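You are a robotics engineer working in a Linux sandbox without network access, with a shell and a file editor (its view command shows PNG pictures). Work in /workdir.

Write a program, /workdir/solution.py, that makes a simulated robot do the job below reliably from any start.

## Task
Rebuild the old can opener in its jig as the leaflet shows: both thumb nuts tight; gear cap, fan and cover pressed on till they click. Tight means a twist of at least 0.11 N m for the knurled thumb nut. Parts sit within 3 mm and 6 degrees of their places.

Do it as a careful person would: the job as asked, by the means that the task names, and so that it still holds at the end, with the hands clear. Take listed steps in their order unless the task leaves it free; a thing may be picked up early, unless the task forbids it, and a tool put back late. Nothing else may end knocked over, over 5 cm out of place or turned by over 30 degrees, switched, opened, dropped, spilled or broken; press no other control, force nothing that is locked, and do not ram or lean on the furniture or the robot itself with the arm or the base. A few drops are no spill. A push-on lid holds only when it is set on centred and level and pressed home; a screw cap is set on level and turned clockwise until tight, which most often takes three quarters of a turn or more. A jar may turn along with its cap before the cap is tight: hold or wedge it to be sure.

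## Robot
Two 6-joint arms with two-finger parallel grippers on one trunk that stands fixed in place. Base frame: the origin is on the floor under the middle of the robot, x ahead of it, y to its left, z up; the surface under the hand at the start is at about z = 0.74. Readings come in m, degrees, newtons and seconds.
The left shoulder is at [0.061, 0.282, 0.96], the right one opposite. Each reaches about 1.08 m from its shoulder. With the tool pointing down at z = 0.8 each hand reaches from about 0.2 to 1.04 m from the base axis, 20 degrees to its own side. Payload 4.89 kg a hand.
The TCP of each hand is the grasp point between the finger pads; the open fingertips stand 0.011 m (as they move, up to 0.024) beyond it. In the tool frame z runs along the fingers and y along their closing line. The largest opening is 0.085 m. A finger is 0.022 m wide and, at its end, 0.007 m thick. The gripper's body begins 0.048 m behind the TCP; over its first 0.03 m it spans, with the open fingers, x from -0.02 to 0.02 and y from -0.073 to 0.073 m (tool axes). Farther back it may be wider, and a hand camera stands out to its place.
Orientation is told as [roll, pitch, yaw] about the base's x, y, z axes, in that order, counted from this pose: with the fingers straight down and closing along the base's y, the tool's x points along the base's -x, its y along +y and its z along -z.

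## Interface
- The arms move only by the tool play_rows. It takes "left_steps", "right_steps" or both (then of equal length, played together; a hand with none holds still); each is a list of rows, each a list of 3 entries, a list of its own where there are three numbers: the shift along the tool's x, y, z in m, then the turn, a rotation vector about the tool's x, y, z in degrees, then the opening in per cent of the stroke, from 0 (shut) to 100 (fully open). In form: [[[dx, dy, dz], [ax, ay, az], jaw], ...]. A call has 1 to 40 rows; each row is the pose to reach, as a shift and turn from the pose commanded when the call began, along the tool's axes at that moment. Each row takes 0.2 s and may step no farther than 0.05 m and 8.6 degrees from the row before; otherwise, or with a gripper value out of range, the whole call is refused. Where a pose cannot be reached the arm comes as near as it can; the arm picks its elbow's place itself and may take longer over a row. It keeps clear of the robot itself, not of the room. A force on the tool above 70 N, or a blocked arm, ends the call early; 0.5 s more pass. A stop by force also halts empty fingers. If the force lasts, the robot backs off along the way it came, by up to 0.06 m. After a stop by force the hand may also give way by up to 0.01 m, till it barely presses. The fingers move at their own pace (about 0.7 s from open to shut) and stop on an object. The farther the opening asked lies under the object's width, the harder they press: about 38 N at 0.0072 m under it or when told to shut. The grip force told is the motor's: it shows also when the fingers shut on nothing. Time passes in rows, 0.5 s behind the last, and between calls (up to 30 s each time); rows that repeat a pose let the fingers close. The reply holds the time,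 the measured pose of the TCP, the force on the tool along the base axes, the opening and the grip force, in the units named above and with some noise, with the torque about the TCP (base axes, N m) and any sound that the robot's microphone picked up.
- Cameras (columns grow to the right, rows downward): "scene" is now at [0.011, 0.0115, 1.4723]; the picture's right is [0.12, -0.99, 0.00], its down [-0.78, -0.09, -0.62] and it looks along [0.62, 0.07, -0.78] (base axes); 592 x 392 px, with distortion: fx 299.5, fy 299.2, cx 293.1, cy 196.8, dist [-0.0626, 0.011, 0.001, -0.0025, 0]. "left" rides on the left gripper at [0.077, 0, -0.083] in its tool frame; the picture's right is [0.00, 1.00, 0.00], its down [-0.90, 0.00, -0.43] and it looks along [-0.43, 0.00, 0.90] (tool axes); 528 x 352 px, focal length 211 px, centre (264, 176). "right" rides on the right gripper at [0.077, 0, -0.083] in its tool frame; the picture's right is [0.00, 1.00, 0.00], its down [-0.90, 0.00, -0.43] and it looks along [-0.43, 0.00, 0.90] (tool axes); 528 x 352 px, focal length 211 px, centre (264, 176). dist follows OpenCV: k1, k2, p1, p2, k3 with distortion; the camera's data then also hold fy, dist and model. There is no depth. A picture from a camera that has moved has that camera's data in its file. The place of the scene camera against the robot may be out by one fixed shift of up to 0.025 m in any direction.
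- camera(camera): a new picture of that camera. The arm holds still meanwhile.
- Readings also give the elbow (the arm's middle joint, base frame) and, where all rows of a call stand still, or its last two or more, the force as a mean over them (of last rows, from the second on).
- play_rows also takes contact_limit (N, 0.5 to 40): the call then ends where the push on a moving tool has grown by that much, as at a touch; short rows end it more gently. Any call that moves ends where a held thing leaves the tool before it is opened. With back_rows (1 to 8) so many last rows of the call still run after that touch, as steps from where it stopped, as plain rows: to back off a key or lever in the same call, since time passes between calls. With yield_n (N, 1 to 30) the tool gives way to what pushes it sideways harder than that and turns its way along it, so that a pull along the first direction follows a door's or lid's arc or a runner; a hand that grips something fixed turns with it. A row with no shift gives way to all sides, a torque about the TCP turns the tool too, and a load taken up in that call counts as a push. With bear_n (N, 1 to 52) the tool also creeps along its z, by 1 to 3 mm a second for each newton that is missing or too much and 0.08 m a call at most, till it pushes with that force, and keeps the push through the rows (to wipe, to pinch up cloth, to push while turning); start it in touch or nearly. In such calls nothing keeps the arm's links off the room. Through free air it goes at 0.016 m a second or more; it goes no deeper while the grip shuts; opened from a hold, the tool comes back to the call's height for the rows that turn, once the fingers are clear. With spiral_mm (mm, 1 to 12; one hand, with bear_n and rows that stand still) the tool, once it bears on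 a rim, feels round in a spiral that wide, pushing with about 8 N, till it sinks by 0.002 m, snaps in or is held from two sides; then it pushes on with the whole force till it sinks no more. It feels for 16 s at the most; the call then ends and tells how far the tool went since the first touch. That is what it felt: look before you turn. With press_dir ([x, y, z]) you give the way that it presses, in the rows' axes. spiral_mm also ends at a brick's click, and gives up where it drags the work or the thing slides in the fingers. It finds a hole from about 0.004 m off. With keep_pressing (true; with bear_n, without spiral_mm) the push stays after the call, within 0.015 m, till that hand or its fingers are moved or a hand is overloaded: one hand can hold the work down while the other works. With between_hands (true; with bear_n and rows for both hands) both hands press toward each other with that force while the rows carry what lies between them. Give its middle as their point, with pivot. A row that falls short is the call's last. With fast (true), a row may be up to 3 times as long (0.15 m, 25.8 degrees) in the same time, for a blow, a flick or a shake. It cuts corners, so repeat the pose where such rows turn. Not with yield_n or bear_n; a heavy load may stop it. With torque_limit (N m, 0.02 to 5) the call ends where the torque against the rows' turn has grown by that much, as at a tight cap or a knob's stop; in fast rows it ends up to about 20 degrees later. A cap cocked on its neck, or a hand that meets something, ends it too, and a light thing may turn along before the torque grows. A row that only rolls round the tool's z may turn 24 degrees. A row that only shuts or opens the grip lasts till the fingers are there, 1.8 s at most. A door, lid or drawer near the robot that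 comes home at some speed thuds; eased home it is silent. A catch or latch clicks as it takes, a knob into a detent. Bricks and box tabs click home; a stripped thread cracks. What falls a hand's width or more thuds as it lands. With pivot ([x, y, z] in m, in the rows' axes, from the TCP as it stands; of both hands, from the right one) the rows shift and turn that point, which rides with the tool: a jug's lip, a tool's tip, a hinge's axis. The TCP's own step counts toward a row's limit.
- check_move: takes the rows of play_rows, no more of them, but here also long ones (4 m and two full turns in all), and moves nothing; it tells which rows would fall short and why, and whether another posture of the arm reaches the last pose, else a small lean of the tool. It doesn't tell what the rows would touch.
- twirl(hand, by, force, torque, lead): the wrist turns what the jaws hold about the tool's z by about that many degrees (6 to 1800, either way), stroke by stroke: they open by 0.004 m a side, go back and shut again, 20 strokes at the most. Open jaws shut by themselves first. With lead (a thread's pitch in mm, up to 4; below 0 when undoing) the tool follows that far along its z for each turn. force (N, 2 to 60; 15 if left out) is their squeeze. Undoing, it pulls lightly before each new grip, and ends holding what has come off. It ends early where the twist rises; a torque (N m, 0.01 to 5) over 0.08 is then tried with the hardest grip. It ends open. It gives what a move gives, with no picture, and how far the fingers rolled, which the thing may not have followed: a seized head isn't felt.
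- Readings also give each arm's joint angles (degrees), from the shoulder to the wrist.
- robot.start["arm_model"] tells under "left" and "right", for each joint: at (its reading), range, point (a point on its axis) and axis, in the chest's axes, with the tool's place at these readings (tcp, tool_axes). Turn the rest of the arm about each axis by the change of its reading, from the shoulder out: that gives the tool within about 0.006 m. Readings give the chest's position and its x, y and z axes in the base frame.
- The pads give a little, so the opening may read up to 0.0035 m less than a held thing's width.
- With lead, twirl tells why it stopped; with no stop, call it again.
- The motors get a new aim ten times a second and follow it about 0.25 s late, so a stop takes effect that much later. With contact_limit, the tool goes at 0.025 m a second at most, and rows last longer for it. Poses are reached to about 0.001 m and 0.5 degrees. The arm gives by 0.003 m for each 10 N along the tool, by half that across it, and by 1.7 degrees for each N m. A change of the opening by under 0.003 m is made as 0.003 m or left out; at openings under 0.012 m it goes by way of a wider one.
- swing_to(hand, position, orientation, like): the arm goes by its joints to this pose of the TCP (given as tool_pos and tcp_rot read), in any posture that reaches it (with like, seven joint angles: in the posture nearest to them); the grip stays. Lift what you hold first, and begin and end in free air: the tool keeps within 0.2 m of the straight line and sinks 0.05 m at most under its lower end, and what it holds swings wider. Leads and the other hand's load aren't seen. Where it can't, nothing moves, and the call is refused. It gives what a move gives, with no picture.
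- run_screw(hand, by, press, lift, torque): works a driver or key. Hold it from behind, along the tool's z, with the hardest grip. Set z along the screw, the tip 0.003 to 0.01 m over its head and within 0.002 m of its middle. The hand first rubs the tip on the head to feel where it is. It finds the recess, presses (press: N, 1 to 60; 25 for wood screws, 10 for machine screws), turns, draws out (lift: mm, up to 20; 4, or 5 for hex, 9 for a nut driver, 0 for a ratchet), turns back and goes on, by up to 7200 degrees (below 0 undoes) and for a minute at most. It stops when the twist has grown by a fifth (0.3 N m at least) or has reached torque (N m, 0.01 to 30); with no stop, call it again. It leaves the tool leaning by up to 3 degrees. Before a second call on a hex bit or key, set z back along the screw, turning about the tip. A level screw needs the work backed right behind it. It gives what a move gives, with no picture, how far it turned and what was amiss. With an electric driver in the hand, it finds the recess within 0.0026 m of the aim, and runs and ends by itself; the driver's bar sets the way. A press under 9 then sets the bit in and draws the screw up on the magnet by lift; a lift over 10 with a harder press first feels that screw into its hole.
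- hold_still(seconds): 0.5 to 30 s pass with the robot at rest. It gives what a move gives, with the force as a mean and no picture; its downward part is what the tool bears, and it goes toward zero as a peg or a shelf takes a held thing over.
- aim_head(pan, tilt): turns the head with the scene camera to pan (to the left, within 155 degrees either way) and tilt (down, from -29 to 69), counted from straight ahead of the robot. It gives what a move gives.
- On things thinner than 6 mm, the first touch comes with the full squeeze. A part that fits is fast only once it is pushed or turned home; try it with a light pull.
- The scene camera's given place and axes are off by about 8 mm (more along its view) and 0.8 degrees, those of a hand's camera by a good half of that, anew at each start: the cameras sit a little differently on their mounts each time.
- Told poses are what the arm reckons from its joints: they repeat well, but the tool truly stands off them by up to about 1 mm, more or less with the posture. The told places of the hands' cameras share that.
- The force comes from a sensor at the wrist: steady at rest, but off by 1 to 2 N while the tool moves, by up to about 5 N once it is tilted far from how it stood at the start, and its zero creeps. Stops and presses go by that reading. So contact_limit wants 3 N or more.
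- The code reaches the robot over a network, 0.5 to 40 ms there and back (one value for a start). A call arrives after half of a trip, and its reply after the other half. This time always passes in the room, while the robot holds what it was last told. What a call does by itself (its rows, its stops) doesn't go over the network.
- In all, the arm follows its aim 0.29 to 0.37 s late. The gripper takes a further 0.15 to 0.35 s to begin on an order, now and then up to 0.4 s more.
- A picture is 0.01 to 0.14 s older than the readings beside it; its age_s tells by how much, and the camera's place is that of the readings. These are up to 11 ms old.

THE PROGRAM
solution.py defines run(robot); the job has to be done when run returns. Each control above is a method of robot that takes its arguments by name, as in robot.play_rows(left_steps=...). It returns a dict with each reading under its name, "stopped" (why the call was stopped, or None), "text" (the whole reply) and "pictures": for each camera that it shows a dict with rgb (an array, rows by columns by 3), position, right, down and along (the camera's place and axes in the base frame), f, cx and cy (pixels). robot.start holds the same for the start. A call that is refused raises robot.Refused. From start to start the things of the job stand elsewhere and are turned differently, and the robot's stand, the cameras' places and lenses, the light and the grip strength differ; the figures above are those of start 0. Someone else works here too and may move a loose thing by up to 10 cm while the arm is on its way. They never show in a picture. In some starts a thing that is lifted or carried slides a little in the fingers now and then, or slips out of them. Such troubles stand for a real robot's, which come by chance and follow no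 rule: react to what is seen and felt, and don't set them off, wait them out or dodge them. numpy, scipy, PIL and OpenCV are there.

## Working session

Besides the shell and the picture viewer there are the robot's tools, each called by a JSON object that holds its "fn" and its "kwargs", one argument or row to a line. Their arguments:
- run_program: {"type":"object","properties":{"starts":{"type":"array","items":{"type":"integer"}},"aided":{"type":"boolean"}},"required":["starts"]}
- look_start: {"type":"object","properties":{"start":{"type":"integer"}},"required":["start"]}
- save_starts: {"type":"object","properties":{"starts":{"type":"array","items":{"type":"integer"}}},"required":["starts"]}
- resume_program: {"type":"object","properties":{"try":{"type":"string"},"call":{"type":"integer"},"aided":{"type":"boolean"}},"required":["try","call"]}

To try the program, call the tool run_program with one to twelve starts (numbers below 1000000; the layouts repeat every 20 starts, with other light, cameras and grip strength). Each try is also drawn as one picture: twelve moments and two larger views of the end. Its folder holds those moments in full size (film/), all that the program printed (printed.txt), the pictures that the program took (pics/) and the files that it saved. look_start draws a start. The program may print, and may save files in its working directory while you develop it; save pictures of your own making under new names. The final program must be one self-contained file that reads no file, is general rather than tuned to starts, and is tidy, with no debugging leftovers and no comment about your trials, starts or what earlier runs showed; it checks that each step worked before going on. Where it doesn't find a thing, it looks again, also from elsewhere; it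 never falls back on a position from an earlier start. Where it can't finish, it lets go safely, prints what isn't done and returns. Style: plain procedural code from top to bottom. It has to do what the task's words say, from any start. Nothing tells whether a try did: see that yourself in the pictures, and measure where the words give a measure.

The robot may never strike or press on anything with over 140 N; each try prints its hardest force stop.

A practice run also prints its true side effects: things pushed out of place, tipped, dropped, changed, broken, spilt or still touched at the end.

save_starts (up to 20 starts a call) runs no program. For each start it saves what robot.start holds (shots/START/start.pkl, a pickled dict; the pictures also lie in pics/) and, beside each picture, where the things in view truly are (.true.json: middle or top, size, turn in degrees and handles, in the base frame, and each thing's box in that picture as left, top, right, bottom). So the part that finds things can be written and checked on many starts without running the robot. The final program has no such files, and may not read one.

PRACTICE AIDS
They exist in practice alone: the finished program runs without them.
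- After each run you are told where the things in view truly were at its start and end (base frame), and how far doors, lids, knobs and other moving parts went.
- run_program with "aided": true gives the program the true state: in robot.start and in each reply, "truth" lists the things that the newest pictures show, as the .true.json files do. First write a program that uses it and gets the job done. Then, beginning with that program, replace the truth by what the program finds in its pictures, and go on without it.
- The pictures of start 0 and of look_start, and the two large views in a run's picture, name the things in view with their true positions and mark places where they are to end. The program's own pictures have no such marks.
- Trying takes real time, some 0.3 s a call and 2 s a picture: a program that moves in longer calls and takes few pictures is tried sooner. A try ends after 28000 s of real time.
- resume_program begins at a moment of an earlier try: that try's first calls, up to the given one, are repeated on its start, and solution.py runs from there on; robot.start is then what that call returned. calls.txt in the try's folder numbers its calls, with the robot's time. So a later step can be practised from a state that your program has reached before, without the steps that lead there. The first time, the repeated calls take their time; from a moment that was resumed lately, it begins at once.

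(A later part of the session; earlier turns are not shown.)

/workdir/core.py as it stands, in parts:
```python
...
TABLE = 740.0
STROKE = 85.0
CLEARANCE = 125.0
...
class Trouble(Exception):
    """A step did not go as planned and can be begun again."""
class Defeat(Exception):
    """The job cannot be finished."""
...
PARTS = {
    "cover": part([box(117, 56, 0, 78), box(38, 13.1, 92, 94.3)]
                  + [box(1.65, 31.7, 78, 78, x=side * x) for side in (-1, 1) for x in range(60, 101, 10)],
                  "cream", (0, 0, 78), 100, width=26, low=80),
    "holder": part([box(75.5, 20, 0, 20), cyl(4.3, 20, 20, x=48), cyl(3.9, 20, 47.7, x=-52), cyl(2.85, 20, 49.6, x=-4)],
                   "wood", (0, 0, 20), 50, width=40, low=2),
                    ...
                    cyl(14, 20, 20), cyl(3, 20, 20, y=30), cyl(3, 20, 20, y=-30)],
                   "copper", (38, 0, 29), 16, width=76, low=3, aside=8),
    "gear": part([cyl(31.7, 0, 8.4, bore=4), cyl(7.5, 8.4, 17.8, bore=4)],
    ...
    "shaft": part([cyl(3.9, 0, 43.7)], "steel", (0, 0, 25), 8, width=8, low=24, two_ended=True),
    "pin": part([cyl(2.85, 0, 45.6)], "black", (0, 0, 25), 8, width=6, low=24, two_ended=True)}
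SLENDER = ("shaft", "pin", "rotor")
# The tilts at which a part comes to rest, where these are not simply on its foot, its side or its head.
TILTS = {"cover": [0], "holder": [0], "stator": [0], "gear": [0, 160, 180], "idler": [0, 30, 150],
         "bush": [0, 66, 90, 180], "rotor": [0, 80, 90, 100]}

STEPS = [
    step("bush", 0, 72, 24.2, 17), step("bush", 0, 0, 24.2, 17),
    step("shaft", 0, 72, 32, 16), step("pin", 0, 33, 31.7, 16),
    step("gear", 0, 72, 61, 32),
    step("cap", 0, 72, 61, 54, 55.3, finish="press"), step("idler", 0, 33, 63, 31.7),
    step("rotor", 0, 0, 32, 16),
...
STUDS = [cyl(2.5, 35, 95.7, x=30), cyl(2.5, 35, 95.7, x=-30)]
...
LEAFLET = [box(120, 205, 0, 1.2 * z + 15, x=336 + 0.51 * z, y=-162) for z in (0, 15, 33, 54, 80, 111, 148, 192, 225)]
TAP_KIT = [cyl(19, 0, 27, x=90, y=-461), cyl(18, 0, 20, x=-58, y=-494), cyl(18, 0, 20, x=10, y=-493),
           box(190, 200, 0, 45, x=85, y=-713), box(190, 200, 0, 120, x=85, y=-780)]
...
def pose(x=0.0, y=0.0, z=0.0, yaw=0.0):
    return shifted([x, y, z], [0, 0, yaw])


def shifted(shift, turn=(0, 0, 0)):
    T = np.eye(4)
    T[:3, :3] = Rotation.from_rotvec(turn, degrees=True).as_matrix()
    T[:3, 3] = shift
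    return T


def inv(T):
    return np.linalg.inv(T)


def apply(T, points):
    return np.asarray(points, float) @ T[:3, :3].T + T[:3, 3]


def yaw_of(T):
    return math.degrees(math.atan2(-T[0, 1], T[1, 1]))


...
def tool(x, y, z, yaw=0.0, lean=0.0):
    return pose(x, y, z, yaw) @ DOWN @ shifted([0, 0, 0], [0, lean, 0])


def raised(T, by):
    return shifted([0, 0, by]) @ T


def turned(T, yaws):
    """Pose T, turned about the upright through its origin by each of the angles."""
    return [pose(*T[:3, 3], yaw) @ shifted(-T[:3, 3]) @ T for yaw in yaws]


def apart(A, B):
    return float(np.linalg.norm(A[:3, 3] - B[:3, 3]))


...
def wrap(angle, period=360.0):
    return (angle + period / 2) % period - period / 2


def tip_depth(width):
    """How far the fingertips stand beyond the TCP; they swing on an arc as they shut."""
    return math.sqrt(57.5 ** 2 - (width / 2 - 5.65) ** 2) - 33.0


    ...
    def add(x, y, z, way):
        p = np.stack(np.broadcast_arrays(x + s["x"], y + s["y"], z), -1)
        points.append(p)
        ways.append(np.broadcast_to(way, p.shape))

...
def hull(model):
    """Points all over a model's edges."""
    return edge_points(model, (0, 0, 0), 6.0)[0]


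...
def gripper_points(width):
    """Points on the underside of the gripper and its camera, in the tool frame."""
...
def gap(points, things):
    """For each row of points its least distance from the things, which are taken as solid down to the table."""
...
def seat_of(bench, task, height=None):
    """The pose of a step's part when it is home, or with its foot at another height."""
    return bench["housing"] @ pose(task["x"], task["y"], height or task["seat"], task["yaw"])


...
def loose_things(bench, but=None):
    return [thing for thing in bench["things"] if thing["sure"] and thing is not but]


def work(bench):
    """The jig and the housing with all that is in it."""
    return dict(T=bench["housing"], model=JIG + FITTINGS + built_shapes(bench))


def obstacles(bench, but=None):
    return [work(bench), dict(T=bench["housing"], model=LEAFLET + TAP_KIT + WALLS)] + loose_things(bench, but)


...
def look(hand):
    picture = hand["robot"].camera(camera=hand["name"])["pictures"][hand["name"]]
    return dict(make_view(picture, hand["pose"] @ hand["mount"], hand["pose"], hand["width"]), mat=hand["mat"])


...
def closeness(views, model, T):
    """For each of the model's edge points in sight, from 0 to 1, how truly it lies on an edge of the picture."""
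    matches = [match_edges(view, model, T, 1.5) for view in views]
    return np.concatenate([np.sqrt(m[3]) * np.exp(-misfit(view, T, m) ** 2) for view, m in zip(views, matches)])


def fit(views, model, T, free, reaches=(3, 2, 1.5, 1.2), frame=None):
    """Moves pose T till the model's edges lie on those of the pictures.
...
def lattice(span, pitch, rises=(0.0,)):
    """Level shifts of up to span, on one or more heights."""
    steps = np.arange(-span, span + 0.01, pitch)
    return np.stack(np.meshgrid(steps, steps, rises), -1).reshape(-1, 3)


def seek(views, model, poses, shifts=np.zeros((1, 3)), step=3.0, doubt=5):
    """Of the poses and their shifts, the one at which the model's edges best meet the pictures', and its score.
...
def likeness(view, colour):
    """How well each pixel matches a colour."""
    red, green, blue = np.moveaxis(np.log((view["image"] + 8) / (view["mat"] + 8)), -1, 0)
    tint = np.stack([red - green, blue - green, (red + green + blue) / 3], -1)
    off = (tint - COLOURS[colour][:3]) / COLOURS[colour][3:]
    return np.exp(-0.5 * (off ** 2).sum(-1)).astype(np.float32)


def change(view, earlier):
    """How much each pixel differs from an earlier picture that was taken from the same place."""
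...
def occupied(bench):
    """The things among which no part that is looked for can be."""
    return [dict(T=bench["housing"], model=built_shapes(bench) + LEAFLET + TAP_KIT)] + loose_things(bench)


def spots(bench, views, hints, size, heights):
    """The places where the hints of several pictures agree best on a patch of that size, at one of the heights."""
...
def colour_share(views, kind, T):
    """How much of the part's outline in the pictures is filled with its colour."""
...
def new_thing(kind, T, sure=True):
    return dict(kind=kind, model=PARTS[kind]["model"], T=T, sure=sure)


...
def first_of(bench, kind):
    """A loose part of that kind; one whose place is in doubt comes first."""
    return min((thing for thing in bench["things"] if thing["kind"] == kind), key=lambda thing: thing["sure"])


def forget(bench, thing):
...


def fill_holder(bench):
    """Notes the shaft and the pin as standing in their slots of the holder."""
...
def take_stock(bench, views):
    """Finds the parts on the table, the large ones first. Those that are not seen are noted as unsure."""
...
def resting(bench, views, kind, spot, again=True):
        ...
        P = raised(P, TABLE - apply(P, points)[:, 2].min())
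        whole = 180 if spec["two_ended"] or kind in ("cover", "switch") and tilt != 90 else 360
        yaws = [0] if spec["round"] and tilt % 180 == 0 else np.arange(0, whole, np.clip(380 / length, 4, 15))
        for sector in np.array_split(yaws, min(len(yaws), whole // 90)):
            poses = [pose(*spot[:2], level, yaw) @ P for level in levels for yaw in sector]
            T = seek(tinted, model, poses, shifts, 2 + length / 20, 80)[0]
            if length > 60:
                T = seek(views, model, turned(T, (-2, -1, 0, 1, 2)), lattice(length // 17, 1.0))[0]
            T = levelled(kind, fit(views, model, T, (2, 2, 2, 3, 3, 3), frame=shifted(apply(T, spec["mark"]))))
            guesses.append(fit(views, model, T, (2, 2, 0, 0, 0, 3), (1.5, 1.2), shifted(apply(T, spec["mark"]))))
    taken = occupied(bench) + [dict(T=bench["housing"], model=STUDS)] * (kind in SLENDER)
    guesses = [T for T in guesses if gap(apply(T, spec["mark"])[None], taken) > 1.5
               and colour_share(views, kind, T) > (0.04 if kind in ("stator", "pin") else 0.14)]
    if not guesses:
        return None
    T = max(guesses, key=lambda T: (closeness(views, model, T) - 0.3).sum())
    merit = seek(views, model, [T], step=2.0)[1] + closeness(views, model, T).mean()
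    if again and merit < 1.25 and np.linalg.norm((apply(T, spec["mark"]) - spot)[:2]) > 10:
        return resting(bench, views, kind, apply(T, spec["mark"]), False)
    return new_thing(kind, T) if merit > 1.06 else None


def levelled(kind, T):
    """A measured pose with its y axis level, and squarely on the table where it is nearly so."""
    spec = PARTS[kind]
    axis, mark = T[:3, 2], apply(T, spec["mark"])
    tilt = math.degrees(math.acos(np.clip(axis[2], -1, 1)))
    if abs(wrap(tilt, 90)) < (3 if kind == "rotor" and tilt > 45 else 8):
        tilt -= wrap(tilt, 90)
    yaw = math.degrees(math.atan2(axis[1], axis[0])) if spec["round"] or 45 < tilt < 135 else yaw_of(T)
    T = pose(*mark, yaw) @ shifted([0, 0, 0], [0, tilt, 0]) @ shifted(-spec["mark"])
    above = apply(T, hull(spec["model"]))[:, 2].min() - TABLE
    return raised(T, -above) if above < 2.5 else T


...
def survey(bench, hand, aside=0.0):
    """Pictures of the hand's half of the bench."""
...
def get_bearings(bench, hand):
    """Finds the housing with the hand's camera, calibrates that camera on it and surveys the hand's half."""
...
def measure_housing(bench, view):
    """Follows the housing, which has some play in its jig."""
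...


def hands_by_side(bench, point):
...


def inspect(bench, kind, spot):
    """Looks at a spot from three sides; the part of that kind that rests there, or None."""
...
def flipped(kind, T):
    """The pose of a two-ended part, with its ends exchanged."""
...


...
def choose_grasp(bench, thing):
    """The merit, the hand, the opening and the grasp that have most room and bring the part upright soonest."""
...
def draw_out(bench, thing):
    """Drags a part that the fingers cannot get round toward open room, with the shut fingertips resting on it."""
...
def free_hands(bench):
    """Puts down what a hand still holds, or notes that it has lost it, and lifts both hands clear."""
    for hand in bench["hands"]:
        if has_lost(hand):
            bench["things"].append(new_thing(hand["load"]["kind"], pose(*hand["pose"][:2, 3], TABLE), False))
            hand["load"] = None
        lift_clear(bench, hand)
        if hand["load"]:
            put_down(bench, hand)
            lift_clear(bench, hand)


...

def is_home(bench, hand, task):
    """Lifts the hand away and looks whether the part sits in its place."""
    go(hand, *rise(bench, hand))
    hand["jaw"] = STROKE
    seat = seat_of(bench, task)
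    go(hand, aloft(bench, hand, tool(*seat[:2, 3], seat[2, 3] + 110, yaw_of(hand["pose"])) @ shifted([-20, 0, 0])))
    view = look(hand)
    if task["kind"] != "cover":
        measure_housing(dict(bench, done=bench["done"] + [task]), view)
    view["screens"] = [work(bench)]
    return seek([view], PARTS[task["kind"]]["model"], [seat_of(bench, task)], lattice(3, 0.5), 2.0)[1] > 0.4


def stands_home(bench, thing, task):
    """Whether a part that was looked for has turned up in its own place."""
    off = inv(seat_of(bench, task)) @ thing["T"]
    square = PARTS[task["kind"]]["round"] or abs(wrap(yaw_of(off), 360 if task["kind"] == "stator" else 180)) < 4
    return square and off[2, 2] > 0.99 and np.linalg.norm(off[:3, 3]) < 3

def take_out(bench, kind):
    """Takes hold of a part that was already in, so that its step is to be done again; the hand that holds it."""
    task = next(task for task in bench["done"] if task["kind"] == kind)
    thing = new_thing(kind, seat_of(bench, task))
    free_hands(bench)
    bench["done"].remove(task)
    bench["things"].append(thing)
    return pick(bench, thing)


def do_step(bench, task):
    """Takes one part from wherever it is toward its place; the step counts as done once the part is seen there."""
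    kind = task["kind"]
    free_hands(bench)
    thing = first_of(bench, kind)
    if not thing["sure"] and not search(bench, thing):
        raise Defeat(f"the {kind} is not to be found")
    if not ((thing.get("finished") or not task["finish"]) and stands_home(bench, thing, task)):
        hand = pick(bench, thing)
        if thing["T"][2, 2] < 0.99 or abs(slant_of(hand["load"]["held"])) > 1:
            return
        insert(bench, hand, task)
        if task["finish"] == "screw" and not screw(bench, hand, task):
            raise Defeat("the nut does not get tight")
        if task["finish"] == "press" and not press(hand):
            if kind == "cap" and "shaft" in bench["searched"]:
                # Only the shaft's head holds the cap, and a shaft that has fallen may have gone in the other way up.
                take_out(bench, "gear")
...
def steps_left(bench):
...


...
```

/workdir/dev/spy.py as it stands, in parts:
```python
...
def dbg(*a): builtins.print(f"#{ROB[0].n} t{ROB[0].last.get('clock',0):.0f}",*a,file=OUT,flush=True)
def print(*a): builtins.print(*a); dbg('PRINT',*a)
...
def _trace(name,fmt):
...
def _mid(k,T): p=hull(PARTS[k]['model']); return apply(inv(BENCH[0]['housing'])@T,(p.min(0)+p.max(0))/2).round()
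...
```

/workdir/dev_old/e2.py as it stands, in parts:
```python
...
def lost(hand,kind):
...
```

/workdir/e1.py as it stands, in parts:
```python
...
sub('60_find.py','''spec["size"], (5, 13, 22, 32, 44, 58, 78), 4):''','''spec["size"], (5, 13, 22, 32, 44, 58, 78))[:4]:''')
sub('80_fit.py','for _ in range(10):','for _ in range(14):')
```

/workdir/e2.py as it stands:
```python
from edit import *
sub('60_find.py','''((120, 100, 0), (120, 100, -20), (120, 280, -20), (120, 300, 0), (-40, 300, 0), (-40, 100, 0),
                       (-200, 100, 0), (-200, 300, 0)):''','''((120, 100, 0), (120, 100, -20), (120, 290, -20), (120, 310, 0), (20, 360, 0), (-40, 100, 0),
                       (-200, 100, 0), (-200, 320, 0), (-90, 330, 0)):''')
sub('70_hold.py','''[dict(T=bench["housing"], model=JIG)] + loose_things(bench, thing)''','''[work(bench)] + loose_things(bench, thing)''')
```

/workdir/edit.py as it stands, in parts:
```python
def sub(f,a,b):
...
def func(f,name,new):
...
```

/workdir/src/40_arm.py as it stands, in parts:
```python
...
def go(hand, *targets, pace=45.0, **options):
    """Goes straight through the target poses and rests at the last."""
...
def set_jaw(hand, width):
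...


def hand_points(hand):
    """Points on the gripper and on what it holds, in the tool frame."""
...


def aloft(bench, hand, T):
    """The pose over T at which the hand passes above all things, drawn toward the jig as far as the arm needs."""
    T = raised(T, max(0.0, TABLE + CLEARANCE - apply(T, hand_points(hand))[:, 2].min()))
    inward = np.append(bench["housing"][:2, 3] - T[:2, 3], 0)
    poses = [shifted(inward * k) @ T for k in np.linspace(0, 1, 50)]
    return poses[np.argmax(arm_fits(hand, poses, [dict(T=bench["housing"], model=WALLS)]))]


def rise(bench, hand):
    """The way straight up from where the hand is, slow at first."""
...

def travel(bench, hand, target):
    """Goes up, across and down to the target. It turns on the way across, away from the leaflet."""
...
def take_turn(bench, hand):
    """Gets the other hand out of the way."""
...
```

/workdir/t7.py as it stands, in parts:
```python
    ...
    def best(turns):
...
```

```bash
cd /workdir && cp -r src src_ctx6a && python3 - <<'E'
from edit import *
# ---- kit
func('20_shapes.py','part','''
def part(model, colour, mark, size, width, low, aside=0.0, belly=None, share=0.14, two_ended=False):
    """A kind of part, with its foot at the origin.

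    It shows a patch of that colour and size around the point mark, which fills at least that share of its outline.
    The fingers close on it along its y, across that width, with their tips low above its foot and aside from its
    middle. If it has fallen over they take it by its belly, given as a height and a width. The ends of a two-ended
    part look alike.
    """
    return dict(model=model, colour=colour, mark=np.array(mark, float), size=size, width=width, low=low, aside=aside,
                belly=belly or (low + 4, width), share=share, two_ended=two_ended, round=model[0]["round"])
''')
sub('20_shapes.py','width=76, low=3, aside=8)','width=76, low=3, aside=8, belly=(10, 76), share=0.03)')
sub('20_shapes.py','width=6, low=24, two_ended=True)','width=6, low=24, share=0.03, two_ended=True)')
sub('20_shapes.py','''TILTS = {"cover": [0], "holder": [0], "stator": [0], "gear": [0, 160, 180], "idler": [0, 30, 150],
''','''TILTS = {"cover": [0], "holder": [0], "stator": [0, -90, 165], "gear": [0, 160, 180], "idler": [0, 30, 150],
''')
# ---- geometry
sub('30_geom.py','''def turned(T, yaws):
    """Pose T, turned about the upright through its origin by each of the angles."""
    return [pose(*T[:3, 3], yaw) @ shifted(-T[:3, 3]) @ T for yaw in yaws]
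''','''def about(point, turn):
    """A turn, given as a rotation vector, about a point."""
    return shifted(point, turn) @ shifted(-point)


def turned(T, yaws):
    """Pose T, turned about the upright through its origin by each of the angles."""
    return [about(T[:3, 3], [0, 0, yaw]) @ T for yaw in yaws]


def backed(T, by):
    """The tool's pose T, drawn back as nearly upward as the faces of its fingers allow."""
    return shifted(by * ([0, 0, 1] - T[2, 1] * T[:3, 1])) @ T
''')
# ---- moving
sub('40_arm.py','''    T = raised(T, max(0.0, TABLE + CLEARANCE - apply(T, hand_points(hand))[:, 2].min()))
''','''    # A tall part that has fallen may lie on top of the work.
    headroom = 60 * any(thing.get("fallen") and thing["kind"] in ("cover", "stator") for thing in bench["things"])
    T = raised(T, max(0.0, TABLE + CLEARANCE + headroom - apply(T, hand_points(hand))[:, 2].min()))
''')
# ---- finding
sub('60_find.py','''            T = levelled(kind, fit(views, model, T, (2, 2, 2, 3, 3, 3), frame=shifted(apply(T, spec["mark"]))))
            guesses.append(fit(views, model, T, (2, 2, 0, 0, 0, 3), (1.5, 1.2), shifted(apply(T, spec["mark"]))))
''','''            for T in [T] + [rocked(tinted, kind, T)] * len(levels[1:2]):
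                T = levelled(kind, fit(views, model, T, (2, 2, 2, 3, 3, 3), frame=shifted(apply(T, spec["mark"]))))
                guesses.append(fit(views, model, T, (2, 2, 0, 0, 0, 3), (1.5, 1.2), shifted(apply(T, spec["mark"]))))
''')
sub('60_find.py','''               and colour_share(views, kind, T) > (0.04 if kind in ("stator", "pin") else 0.14)]
''','''               and colour_share(views, kind, T) > spec["share"]]
''')
func('60_find.py','levelled','''
def rocked(views, kind, T):
    """Rocks and shifts a pose, by less and less, to where it fits the pictures best."""
    model, mark = PARTS[kind]["model"], PARTS[kind]["mark"]
    length = np.ptp(hull(model), axis=0).max()
    for by in (12, 12, 8, 8, 5, 3, 3):
        poses = [about(apply(T, mark), turn) @ T for turn in lattice(by, by, (-by / 2, 0, by / 2))]
        pitch = max(0.7, by * length / 400)
        T = seek(views, model, poses, lattice(3 * pitch, pitch, pitch * np.arange(-4, 5, 2)), 2 + length / 20, 80)[0]
    return T


def levelled(kind, T):
    """A measured pose, set square and onto the table where it is nearly so. A round part has its y axis level."""
    spec = PARTS[kind]
    points, axis = hull(spec["model"]), T[:3, 2]
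    if spec["round"]:
        angles = np.degrees([math.atan2(axis[1], axis[0]), 0, math.acos(np.clip(axis[2], -1, 1))])
    else:
        angles = Rotation.from_matrix(T[:3, :3]).as_euler("ZXY", degrees=True)
    slight = min(8.0, 280 / np.ptp(points, axis=0).max())
    angles[1:] -= [off * (abs(off) < slight) for off in wrap(angles[1:], 90)]
    turn = Rotation.from_euler("ZXY", angles, degrees=True).as_rotvec(degrees=True)
    T = shifted(apply(T, spec["mark"]), turn) @ shifted(-spec["mark"])
    above = apply(T, points)[:, 2].min() - TABLE
    return raised(T, -above) if above < 2.5 else T
''')
func('60_find.py','search','''
def likely_spots(bench, kind, last):
    """Where to look for a part: where it was last, then wherever the bench has changed, then from other viewpoints."""
    yield last
    spec = PARTS[kind]
    for aside in (0.0, -45.0):
        for hand in hands_by_side(bench, last):
            views = survey(bench, hand, aside)
            hints = [likeness(view, spec["colour"]) for view in views]
            if not aside:
                hints = [(0.3 + 0.7 * hint) * change(view, first)
                         for hint, view, first in zip(hints, views, hand["first_views"])]
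            views = [dict(view, screens=[dict(T=bench["housing"], model=LEAFLET + TAP_KIT)]) for view in views]
            yield from spots(bench, views, hints, spec["size"], (5, 13, 22, 32, 44, 58, 78))[:4]


def search(bench, lost):
    """Finds a part again. A place where it seemed to be three times without being got is passed over once."""
    kind = lost["kind"]
    if "slot" in lost:
        for thing in bench["things"]:
            thing["sure"] &= "slot" not in thing
        search(bench, first_of(bench, "holder"))
        fill_holder(bench)
        del lost["slot"]
    lost["sure"] = False
    bench["searched"].add(kind)
    spec, finds = PARTS[kind], lost.setdefault("finds", [])
    last, found = apply(lost["T"], spec["mark"]), None
    for spot in likely_spots(bench, kind, last):
        thing = inspect(bench, kind, spot)
        if thing:
            found, place = thing, apply(thing["T"], spec["mark"])
            if sum(np.linalg.norm(place - other) < 15 for other in finds) != 3:
                break
    if not found:
        return False
    # Where the ends look alike, the head is the end that points as before, or the way that the part has toppled.
    heading = lost["T"][:3, 2].round(1) + (place - last) * [0.002, 0.002, 0]
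    if spec["two_ended"] and found["T"][:3, 2] @ heading < -0.001:
        found["T"] = flipped(kind, found["T"])
    lost.update(found, finds=finds + [place])
    return True
''')
# ---- holding
func('70_hold.py','grasps','''
def askew(thing):
    """The turn by which a flat-sided part is off the level, as when it rests on the edge of something."""
    spec, T = PARTS[thing["kind"]], thing["T"]
    up = T[:3, 2] if T[2, 2] > 0.8 and not spec["round"] else [0, 0, 1] - T[2, 1] * T[:3, 1]
    turn = Rotation.align_vectors([up], [[0, 0, 1]])[0].as_rotvec(degrees=True)
    return about(apply(T, spec["mark"]), turn)


def grasps(thing):
    """The ways to take a part, each as the tool's pose, the part's pose in the tool's frame and the width gripped."""
    spec, slope = PARTS[thing["kind"]], askew(thing)
    T = inv(slope) @ thing["T"]
    upright, free = T[2, 2] > 0.99, spec["round"] and abs(T[2, 2]) > 0.99
    poses = turned(T, range(0, 360, 10) if free else (0, 180) if upright and thing["kind"] != "stator" else (0,))
    height, width = (spec["low"], spec["width"]) if upright else spec["belly"]
    floor = apply(thing["T"], hull(spec["model"]))[:, 2].min()
    corners = [(x, side * (width / 2 + 7), tip_depth(width)) for x in (-11, 11) for side in (-1, 1)]
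    ways = []
    for P in poses:
        for yaw in wrap(yaw_of(P) + np.array([0] if free else [0, 180])):
            for lean in (0, -12, 12, -24, 24) if upright else (-35, -20, 0, 20, 40, 55):
                if upright:
                    tips = apply(P, [spec["aside"], 0, height + 11 * abs(math.sin(math.radians(lean)))])
                    G = slope @ tool(*tips, yaw, lean) @ shifted([0, 0, -tip_depth(width)])
                else:
                    shift = [6 * free * np.sign(lean), 0, 4 - tip_depth(width)]
                    G = slope @ tool(*apply(P, [0, 0, height]), yaw, lean) @ shifted(shift)
                G = backed(G, max(0.0, floor - 0.5 - apply(G, corners)[:, 2].min()))
                if abs(yaw) < 170:
                    ways.append((G, inv(G) @ slope @ P, width))
    return ways
''')
func('70_hold.py','pick','''
def watch(bench, hand, thing, held, hover):
    """Brings the hand over a part, looking till two looks agree on where it is; the part's pose."""
    kind, model, T = thing["kind"], thing["model"], thing["T"]
    screens = [work(bench)] + loose_things(bench)
    spins = not (PARTS[kind]["round"] and abs(T[2, 2]) > 0.99)
    views, span = [], max(6, PARTS[kind]["size"] * 0.12)
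    for _ in range(5):
        views.append(dict(look(hand), screens=screens))
        seen, score = seek(views[-1:], model, turned(T, (-3, 0, 3) if spins else (0,)), lattice(span, 0.75))
        if score < 0.42:
            raise Trouble(f"the {kind} is not where it was")
        seen = fit(views[-1:], model, seen, (2, 2, 0, 0, 0, 2 * spins))
        if len(views) > 1 and np.linalg.norm((seen - T)[:2, 3]) < 2.0:
            T = fit(views[-2:], model, seen, (2, 2, 0.7, 0, 0, 2 * spins))
            return raised(T, seen[2, 3] - T[2, 3])
        T = seen
        go(hand, backed(T @ inv(held), hover))
    raise Trouble(f"the {kind} does not lie still")


def pick(bench, thing, loose=True):
    """Takes hold of a part; the hand that holds it."""
    kind, model = thing["kind"], thing["model"]
    _, hand, opening, grasp = choose_grasp(bench, thing)
    if not grasp:
        draw_out(bench, thing)
        raise Trouble(f"the {kind} had to be drawn out of a corner")
    G, held, width = grasp
    take_turn(bench, hand)
    if kind == "cover":
        hand["jaw"] = STROKE
        travel(bench, hand, aloft(bench, hand, bench["housing"] @ tool(30, 0, 150)))
        measure_housing(bench, dict(look(hand), screens=[thing]))
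    hand["jaw"] = opening
    hover = apply(G @ held, hull(model))[:, 2].max() + 18 - apply(G, gripper_points(opening))[:, 2].min()
    thing.update(T=G @ held, sure=False, tried=thing.get("tried", []) + [G])
    travel(bench, hand, aloft(bench, hand, backed(G, hover)))
    if loose:
        thing["T"] = watch(bench, hand, thing, held, hover)
    else:
        go(hand, backed(G, hover))
    G = thing["T"] @ inv(held)
    if apart(hand["pose"], backed(G, hover)) > 10:
        raise Trouble(f"the arm does not reach the {kind}")
    go(hand, backed(G, hover - 10), G, pace=4, contact_limit=5)
    if hand["pose"][2, 3] > G[2, 3] + 2.5:
        go(hand, G, pace=1.5, contact_limit=5)
    if hand["pose"][2, 3] > G[2, 3] + 2.5:
        raise Trouble(f"the fingers met something beside the {kind}")
    set_jaw(hand, width - 10)
    if abs(hand["width"] - width) > 3.5:
        set_jaw(hand, opening)
        raise Trouble(f"the fingers missed the {kind}")
    held[[0, 2], 3] = (inv(hand["pose"]) @ thing["T"])[[0, 2], 3]
    hand["load"] = dict(kind=kind, model=model, held=held, width=width)
    forget(bench, thing)
    return hand
''')
sub('70_hold.py','''            bench["things"].append(new_thing(hand["load"]["kind"], pose(*hand["pose"][:2, 3], TABLE), False))
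''','''            thing = new_thing(hand["load"]["kind"], pose(*hand["pose"][:2, 3], TABLE), False)
            bench["things"].append(dict(thing, fallen=True))
''')
# ---- fitting
func('80_fit.py','is_home','''
def is_home(bench, hand, task):
    """Lifts the hand away and looks, from three sides if need be, whether the part sits in its place."""
    kind, seat = task["kind"], seat_of(bench, task)
    go(hand, *rise(bench, hand))
    hand["jaw"] = STROKE
    for yaw in (yaw_of(hand["pose"]), 65, -65):
        over = aloft(bench, hand, tool(*seat[:2, 3], seat[2, 3] + 110, yaw) @ shifted([-20, 0, 0]))
        go(hand, aloft(bench, hand, tool(*over[:3, 3], (yaw + yaw_of(hand["pose"])) / 2)), over)
        view = look(hand)
        if kind != "cover":
            measure_housing(dict(bench, done=bench["done"] + [task]), view)
        view["screens"] = [work(bench)]
        T, score = seek([view], PARTS[kind]["model"], [seat_of(bench, task)], lattice(3, 0.5), 2.0)
        if score > 0.4 and colour_share([view], kind, T) > PARTS[kind]["share"]:
            return True
    return False
''')
sub('80_fit.py','''    return pick(bench, thing)
''','''    return pick(bench, thing, loose=False)
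''')
sub('80_fit.py','''        raise Defeat(f"the {kind} is not to be found")
''','''        take_turn(bench, bench["hands"][0])
        if not is_home(bench, bench["hands"][0], task):
            raise Defeat(f"the {kind} is not to be found")
        thing["T"] = seat_of(bench, task)
''')
sub('80_fit.py','if thing["T"][2, 2] < 0.99 or','if thing["T"][2, 2] < 0.9999 or')
E
grep -n '"opening"\]' src/*.py; python3 mk.py; awk 'length>120' core.py | wc -l; cat t1.py | head -30
```

```text
0
from dl import *
TH=pickle.load(open('things.pkl','rb'))
for d in sys.argv[1:]:
    s=int(d.split('start')[1])%20; t0=time.time(); F=first(d); n=min(int(re.findall(r'state_(\d+)',f)[0]) for f in glob.glob(f'runs/{d}/state_*.pkl'))
    bench=dict(state(d,n),things=[],done=[]); take_stock(bench,F['right']+F['left'])
    bad=[t['kind'] for t in TH[s] if not any(o['kind']==t['kind'] and o['sure'] and np.linalg.norm((o['T']-t['T'])[:2,3])<3 and (PARTS[t['kind']]['round'] or abs(wrap(yaw_of(o['T'])-yaw_of(t['T']),360 if t['kind']=='stator' else 180))<3) for o in bench['things'])]
    print(d,'%.0fs'%(time.time()-t0),'bad',bad,'unsure',[o['kind'] for o in bench['things'] if not o['sure']],flush=True)
```

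```bash
cd /workdir && python3 - <<'E'
from edit import *
func('60_find.py','resting','''
def rough_poses(views, kind, spot, things):
    """For each way in which a part can rest and each quarter turn, its likeliest pose near the spot."""
    spec = PARTS[kind]
    points = hull(spec["model"])
    length, around = spec["length"], spot[:2] + lattice(12, 4)[:, :2]
    levels = [0] + [h for h in range(6, 100, 9) if gap(np.insert(around, 2, TABLE + h - 5, 1), things) < 0]
    shifts = lattice(min(15 + length / 3, 60), float(np.clip(length / 35, 1.5, 4)), (-3, 0, 3) if levels[1:] else (0,))
    found = []
    for tilt in TILTS.get(kind, [0, 90] + [180] * (not spec["two_ended"])):
        P = shifted([0, 0, 0], [0, tilt, 0]) @ shifted(-spec["mark"])
        P = raised(P, TABLE - apply(P, points)[:, 2].min())
        whole = 180 if spec["two_ended"] or kind in ("cover", "switch") and tilt != 90 else 360
        yaws = [0] if spec["round"] and tilt % 180 == 0 else np.arange(0, whole, np.clip(380 / length, 4, 15))
        for sector in np.array_split(yaws, min(len(yaws), whole // 90)):
            poses = [pose(*spot[:2], level, yaw) @ P for level in levels for yaw in sector]
            found.append(seek(views, spec["model"], poses, shifts, 2 + length / 20, 80)[0])
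    return found


def resting(bench, views, kind, spot, again=True):
    """A part that rests near the spot in any way, on the table or on other things; or None."""
    spec, things = PARTS[kind], obstacles(bench)
    model, mark, length = spec["model"], spec["mark"], spec["length"]
    near = [cv2.dilate(likeness(view, spec["colour"]), np.ones((7, 7), np.uint8)) for view in views]
    tinted = [dict(view, edges=view["edges"] * np.clip(3 * n, 0.3, 1)[..., None]) for view, n in zip(views, near)]
    rough = rough_poses(tinted, kind, spot, things)
    if length > 60:
        rough = [seek(views, model, turned(T, (-2, -1, 0, 1, 2)), lattice(length // 17, 1.0))[0] for T in rough]
    rough += [rocked(tinted, kind, T) for T in rough if gap(apply(T, hull(model)) * [1, 1, 0], things) < 3]
    taken = occupied(bench) + [dict(T=bench["housing"], model=STUDS)] * (kind in SLENDER)
    guesses = []
    for T in rough:
        T = levelled(kind, fit(views, model, T, (2, 2, 2, 3, 3, 3), frame=shifted(apply(T, mark))))
        T = fit(views, model, T, (2, 2, 0, 0, 0, 3), (1.5, 1.2), shifted(apply(T, mark)))
        if gap(apply(T, mark)[None], taken) > 1.5 and colour_share(views, kind, T) > spec["share"]:
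            guesses.append(T)
    if not guesses:
        return None
    T = max(guesses, key=lambda T: (closeness(views, model, T) - 0.3).sum())
    merit = seek(views, model, [T], step=2.0)[1] + closeness(views, model, T).mean()
    if again and merit < 1.25 and np.linalg.norm((apply(T, mark) - spot)[:2]) > 10:
        return resting(bench, views, kind, apply(T, mark), False)
    return new_thing(kind, T) if merit > 1.06 else None
''')
sub('60_find.py','''    model, mark = PARTS[kind]["model"], PARTS[kind]["mark"]
    length = np.ptp(hull(model), axis=0).max()
''','''    model, mark, length = (PARTS[kind][key] for key in ("model", "mark", "length"))
''')
sub('60_find.py','''    slight = min(8.0, 280 / np.ptp(points, axis=0).max())
''','''    slight = np.clip(280 / spec["length"], 2, 8)
''')
sub('60_find.py','''    points, axis = hull(spec["model"]), T[:3, 2]
''','''    axis = T[:3, 2]
''')
sub('60_find.py','''    above = apply(T, points)[:, 2].min() - TABLE
''','''    above = apply(T, hull(spec["model"]))[:, 2].min() - TABLE
''')
sub('20_shapes.py','''    return dict(model=model, colour=colour, mark=np.array(mark, float), size=size, width=width, low=low, aside=aside,
                belly=belly or (low + 4, width), share=share, two_ended=two_ended, round=model[0]["round"])
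''','''    length = max(max(2 * s["a"], 2 * s["b"], s["z1"]) for s in model)
    return dict(model=model, colour=colour, mark=np.array(mark, float), size=size, width=width, low=low, aside=aside,
                belly=belly or (low + 4, width), share=share, two_ended=two_ended, round=model[0]["round"],
                length=length)
''')
E
python3 mk.py; python3 -c "
from core import *
print({k:(p['length'],np.ptp(hull(p['model']),axis=0).max().round()) for k,p in PARTS.items()})"
cat > dev/plan.py <<'E'
import random
START=int(os.getcwd().split('start')[-1]); RNG=random.Random(START*7+int(os.getcwd().split('/')[-1][:3])); DROPS={}; ARM=[None]; TRIES={}
PLAN={}; SKIP_SCREW=True
def _step(): return STEPS.index(steps_left(BENCH[0])[0])
_trace('draw_out',lambda r,b,t:f"{t['kind']} to {_mid(t['kind'],t['T'])}")
_insert2=insert
def insert(bench,hand,task):
    i=STEPS.index(task)
    if DROPS.get(i,0)<PLAN.get(START,{}).get(i,0): DROPS[i]=DROPS.get(i,0)+1; TRIES[i]=0; ARM[0]=task
    _insert2(bench,hand,task)
_play3=play
def play(hand,rows,jaws=None,**o):
    if not ARM[0]: return _play3(hand,rows,jaws,**o)
    task=ARM[0]; ARM[0]=None; seat=seat_of(BENCH[0],task)[:2,3]; L=PARTS[task['kind']]['length']
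    d=np.array([np.linalg.norm((hand['pose']@T)[:2,3]-seat) for T in rows]); want=RNG.uniform(5,90+L/2)
    top=int(np.argmax([(hand['pose']@T)[2,3] for T in rows])); k=max(int(np.argmax(d<=want)) if (d<=want).any() else len(d)-1,top)
    k=max(1,k-RNG.choice([0,0,1])); jaw=hand['jaw']; load=hand['load']; hand['load']=None; rows=rows[:k+4]
    wide=min(STROKE,load['width']+10); _play3(hand,rows,[jaw]*k+[wide]*(len(rows)-k))
    hand['jaw']=wide; go(hand,raised(hand['pose'],45)); set_jaw(hand,jaw); hand['load']=load
    dbg('DROP',task['kind'],'want %.0f d %.0f'%(want,d[min(k,len(d)-1)]),'w %.0f'%hand['width']); raise Trouble('test drop')
_screw2=screw
def screw(bench,hand,task): return True if SKIP_SCREW else _screw2(bench,hand,task)
_likely=likely_spots
def likely_spots(bench,kind,last):
    for k,s in zip(range(4),_likely(bench,kind,last)): yield s
_do_step3=do_step
def do_step(bench,task):
    i=STEPS.index(task); TRIES[i]=TRIES.get(i,0)+1
    try:
        if TRIES[i]>7: raise Defeat('too many tries')
        _do_step3(bench,task)
    except Defeat as e:
        dbg('GAVE UP',task['kind'],e); free_hands(bench); forget(bench,first_of(bench,task['kind'])); bench['done'].append(task)
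    except Trouble as e: print(e)
def rebuild(bench):
    for hand in bench["hands"]: get_bearings(bench, hand)
    take_stock(bench, [view for hand in bench["hands"] for view in hand["first_views"]])
    while steps_left(bench) and ROB[0].last.get('clock',0)<LIMIT: do_step(bench,steps_left(bench)[0])
E
cat > dev/cfg.py <<'E'
LIMIT=2300
PLAN={62:{10:3,15:2,17:3},73:{11:3,16:3,17:3},77:{10:2,11:2,15:2,16:2,17:2},78:{4:2,6:2,7:2,8:1,12:1,14:2,17:2}}
E
(timeout 560 python3 t18.py o18c 022_start{4,5,6} 029_start56 & timeout 560 python3 t18.py o18d 023_start10 025_start46 024_start9; wait); sed -i "s/^O=.*/import sys;O=sum([pickle.load(open(f,'rb')) for f in sys.argv[1:]],[])/" t19.py; python3 t19.py o18c o18d
```

```text
{'cover': (234, np.float64(234.0)), 'holder': (151.0, np.float64(151.0)), 'stator': (76, np.float64(76.0)), 'gear': (63.4, np.float64(63.0)), 'idler': (54.8, np.float64(55.0)), 'weight': (76, np.float64(76.0)), 'bridge': (76, np.float64(76.0)), 'fan': (37.7, np.float64(38.0)), 'rotor': (84, np.float64(84.0)), 'switch': (28, np.float64(28.0)), 'bush': (18, np.float64(18.0)), 'nut': (17.4, np.float64(17.0)), 'spacer': (20, np.float64(20.0)), 'cap': (15.6, np.float64(16.0)), 'shaft': (43.7, np.float64(44.0)), 'pin': (45.6, np.float64(46.0))}
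272.8579168319702
404.63235902786255
58 ok, lowest:
  5/46:203 pin d22 [0.63 0.5  0.33] (1.7, 90, 90)
  5/46:227 pin d12 [0.67 0.47 0.33] (1.7, 90, 90)
  5/46:233 pin d9 [0.65 0.51 0.35] (1.5, 90, 90)
  2/6:198 bush d4 [0.54 0.65 0.54] (1.0, 90, 90)
  2/6:136 bush d2 [0.54 0.7  0.46] (0.2, 90, 90)
  2/6:178 bush d2 [0.57 0.7  0.46] (0.4, 90, 90)
  2/6:80 bush d16 [0.57 0.71 0.55] (0.5, 90, 90)
  2/6:114 bush d24 [0.56 0.72 0.44] (0.4, 90, 90)
  2/6:103 bush d1 [0.57 0.72 0.46] (0.3, 90, 90)
  2/6:396 rotor d14 [0.68 0.65 0.42] (1.0, 90, 90)
  2/5:128 pin d6 [0.66 0.66 0.46] (1.2, 90, 90)
  2/5:247 pin d3 [0.65 0.68 0.47] (1.0, 90, 90)
17 bad, highest:
  WRONG 3/10:311 nut d1 [0.64 0.58 0.56] (4.2, 99, 90)
  WRONG 4/9:273 shaft d0 [0.59 0.59 0.42] (10.8, 0, 180)
  FALSE 3/10:289 nut d162 [0.6  0.49 0.19] (140.2, 90, 90)
  FALSE 5/46:285 pin d314 [0.49 0.52 0.08] (323.9, 15, 90)
  FALSE 2/5:213 pin d444 [0.54 0.47 0.19] (460.3, 90, 90)
  FALSE 2/5:141 pin d423 [0.53 0.43 0.34] (467.7, 26, 90)
  FALSE 5/46:374 pin d505 [0.49 0.44 0.29] (500.2, 19, 90)
  FALSE 5/46:271 pin d999 [0.49 0.44 0.1 ] None
  FALSE 5/46:278 pin d999 [0.51 0.41 0.3 ] None
  WRONG 2/6:155 bush d4 [0.51 0.39 0.55] (14.6, 66, 0)
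  WRONG 2/6:143 bush d15 [0.49 0.4  0.54] (13.4, 66, 0)
  FALSE 2/5:219 pin d433 [0.51 0.36 0.11] (478.5, 0, 90)
  FALSE 5/46:292 pin d428 [0.41 0.44 0.17] (418.2, 0, 90)
  FALSE 2/5:189 pin d492 [0.43 0.4  0.12] (459.7, 90, 90)
near but not ok:
  MISS WRONG 2/6:143 bush d15 [0.49 0.4  0.54] (13.4, 66, 0)
  MISS WRONG 2/6:155 bush d4 [0.51 0.39 0.55] (14.6, 66, 0)
  ok WRONG 3/10:311 nut d1 [0.64 0.58 0.56] (4.2, 99, 90)
  WRONG WRONG 4/9:273 shaft d0 [0.59 0.59 0.42] (10.8, 0, 180)
max time 41.7432656288147
```

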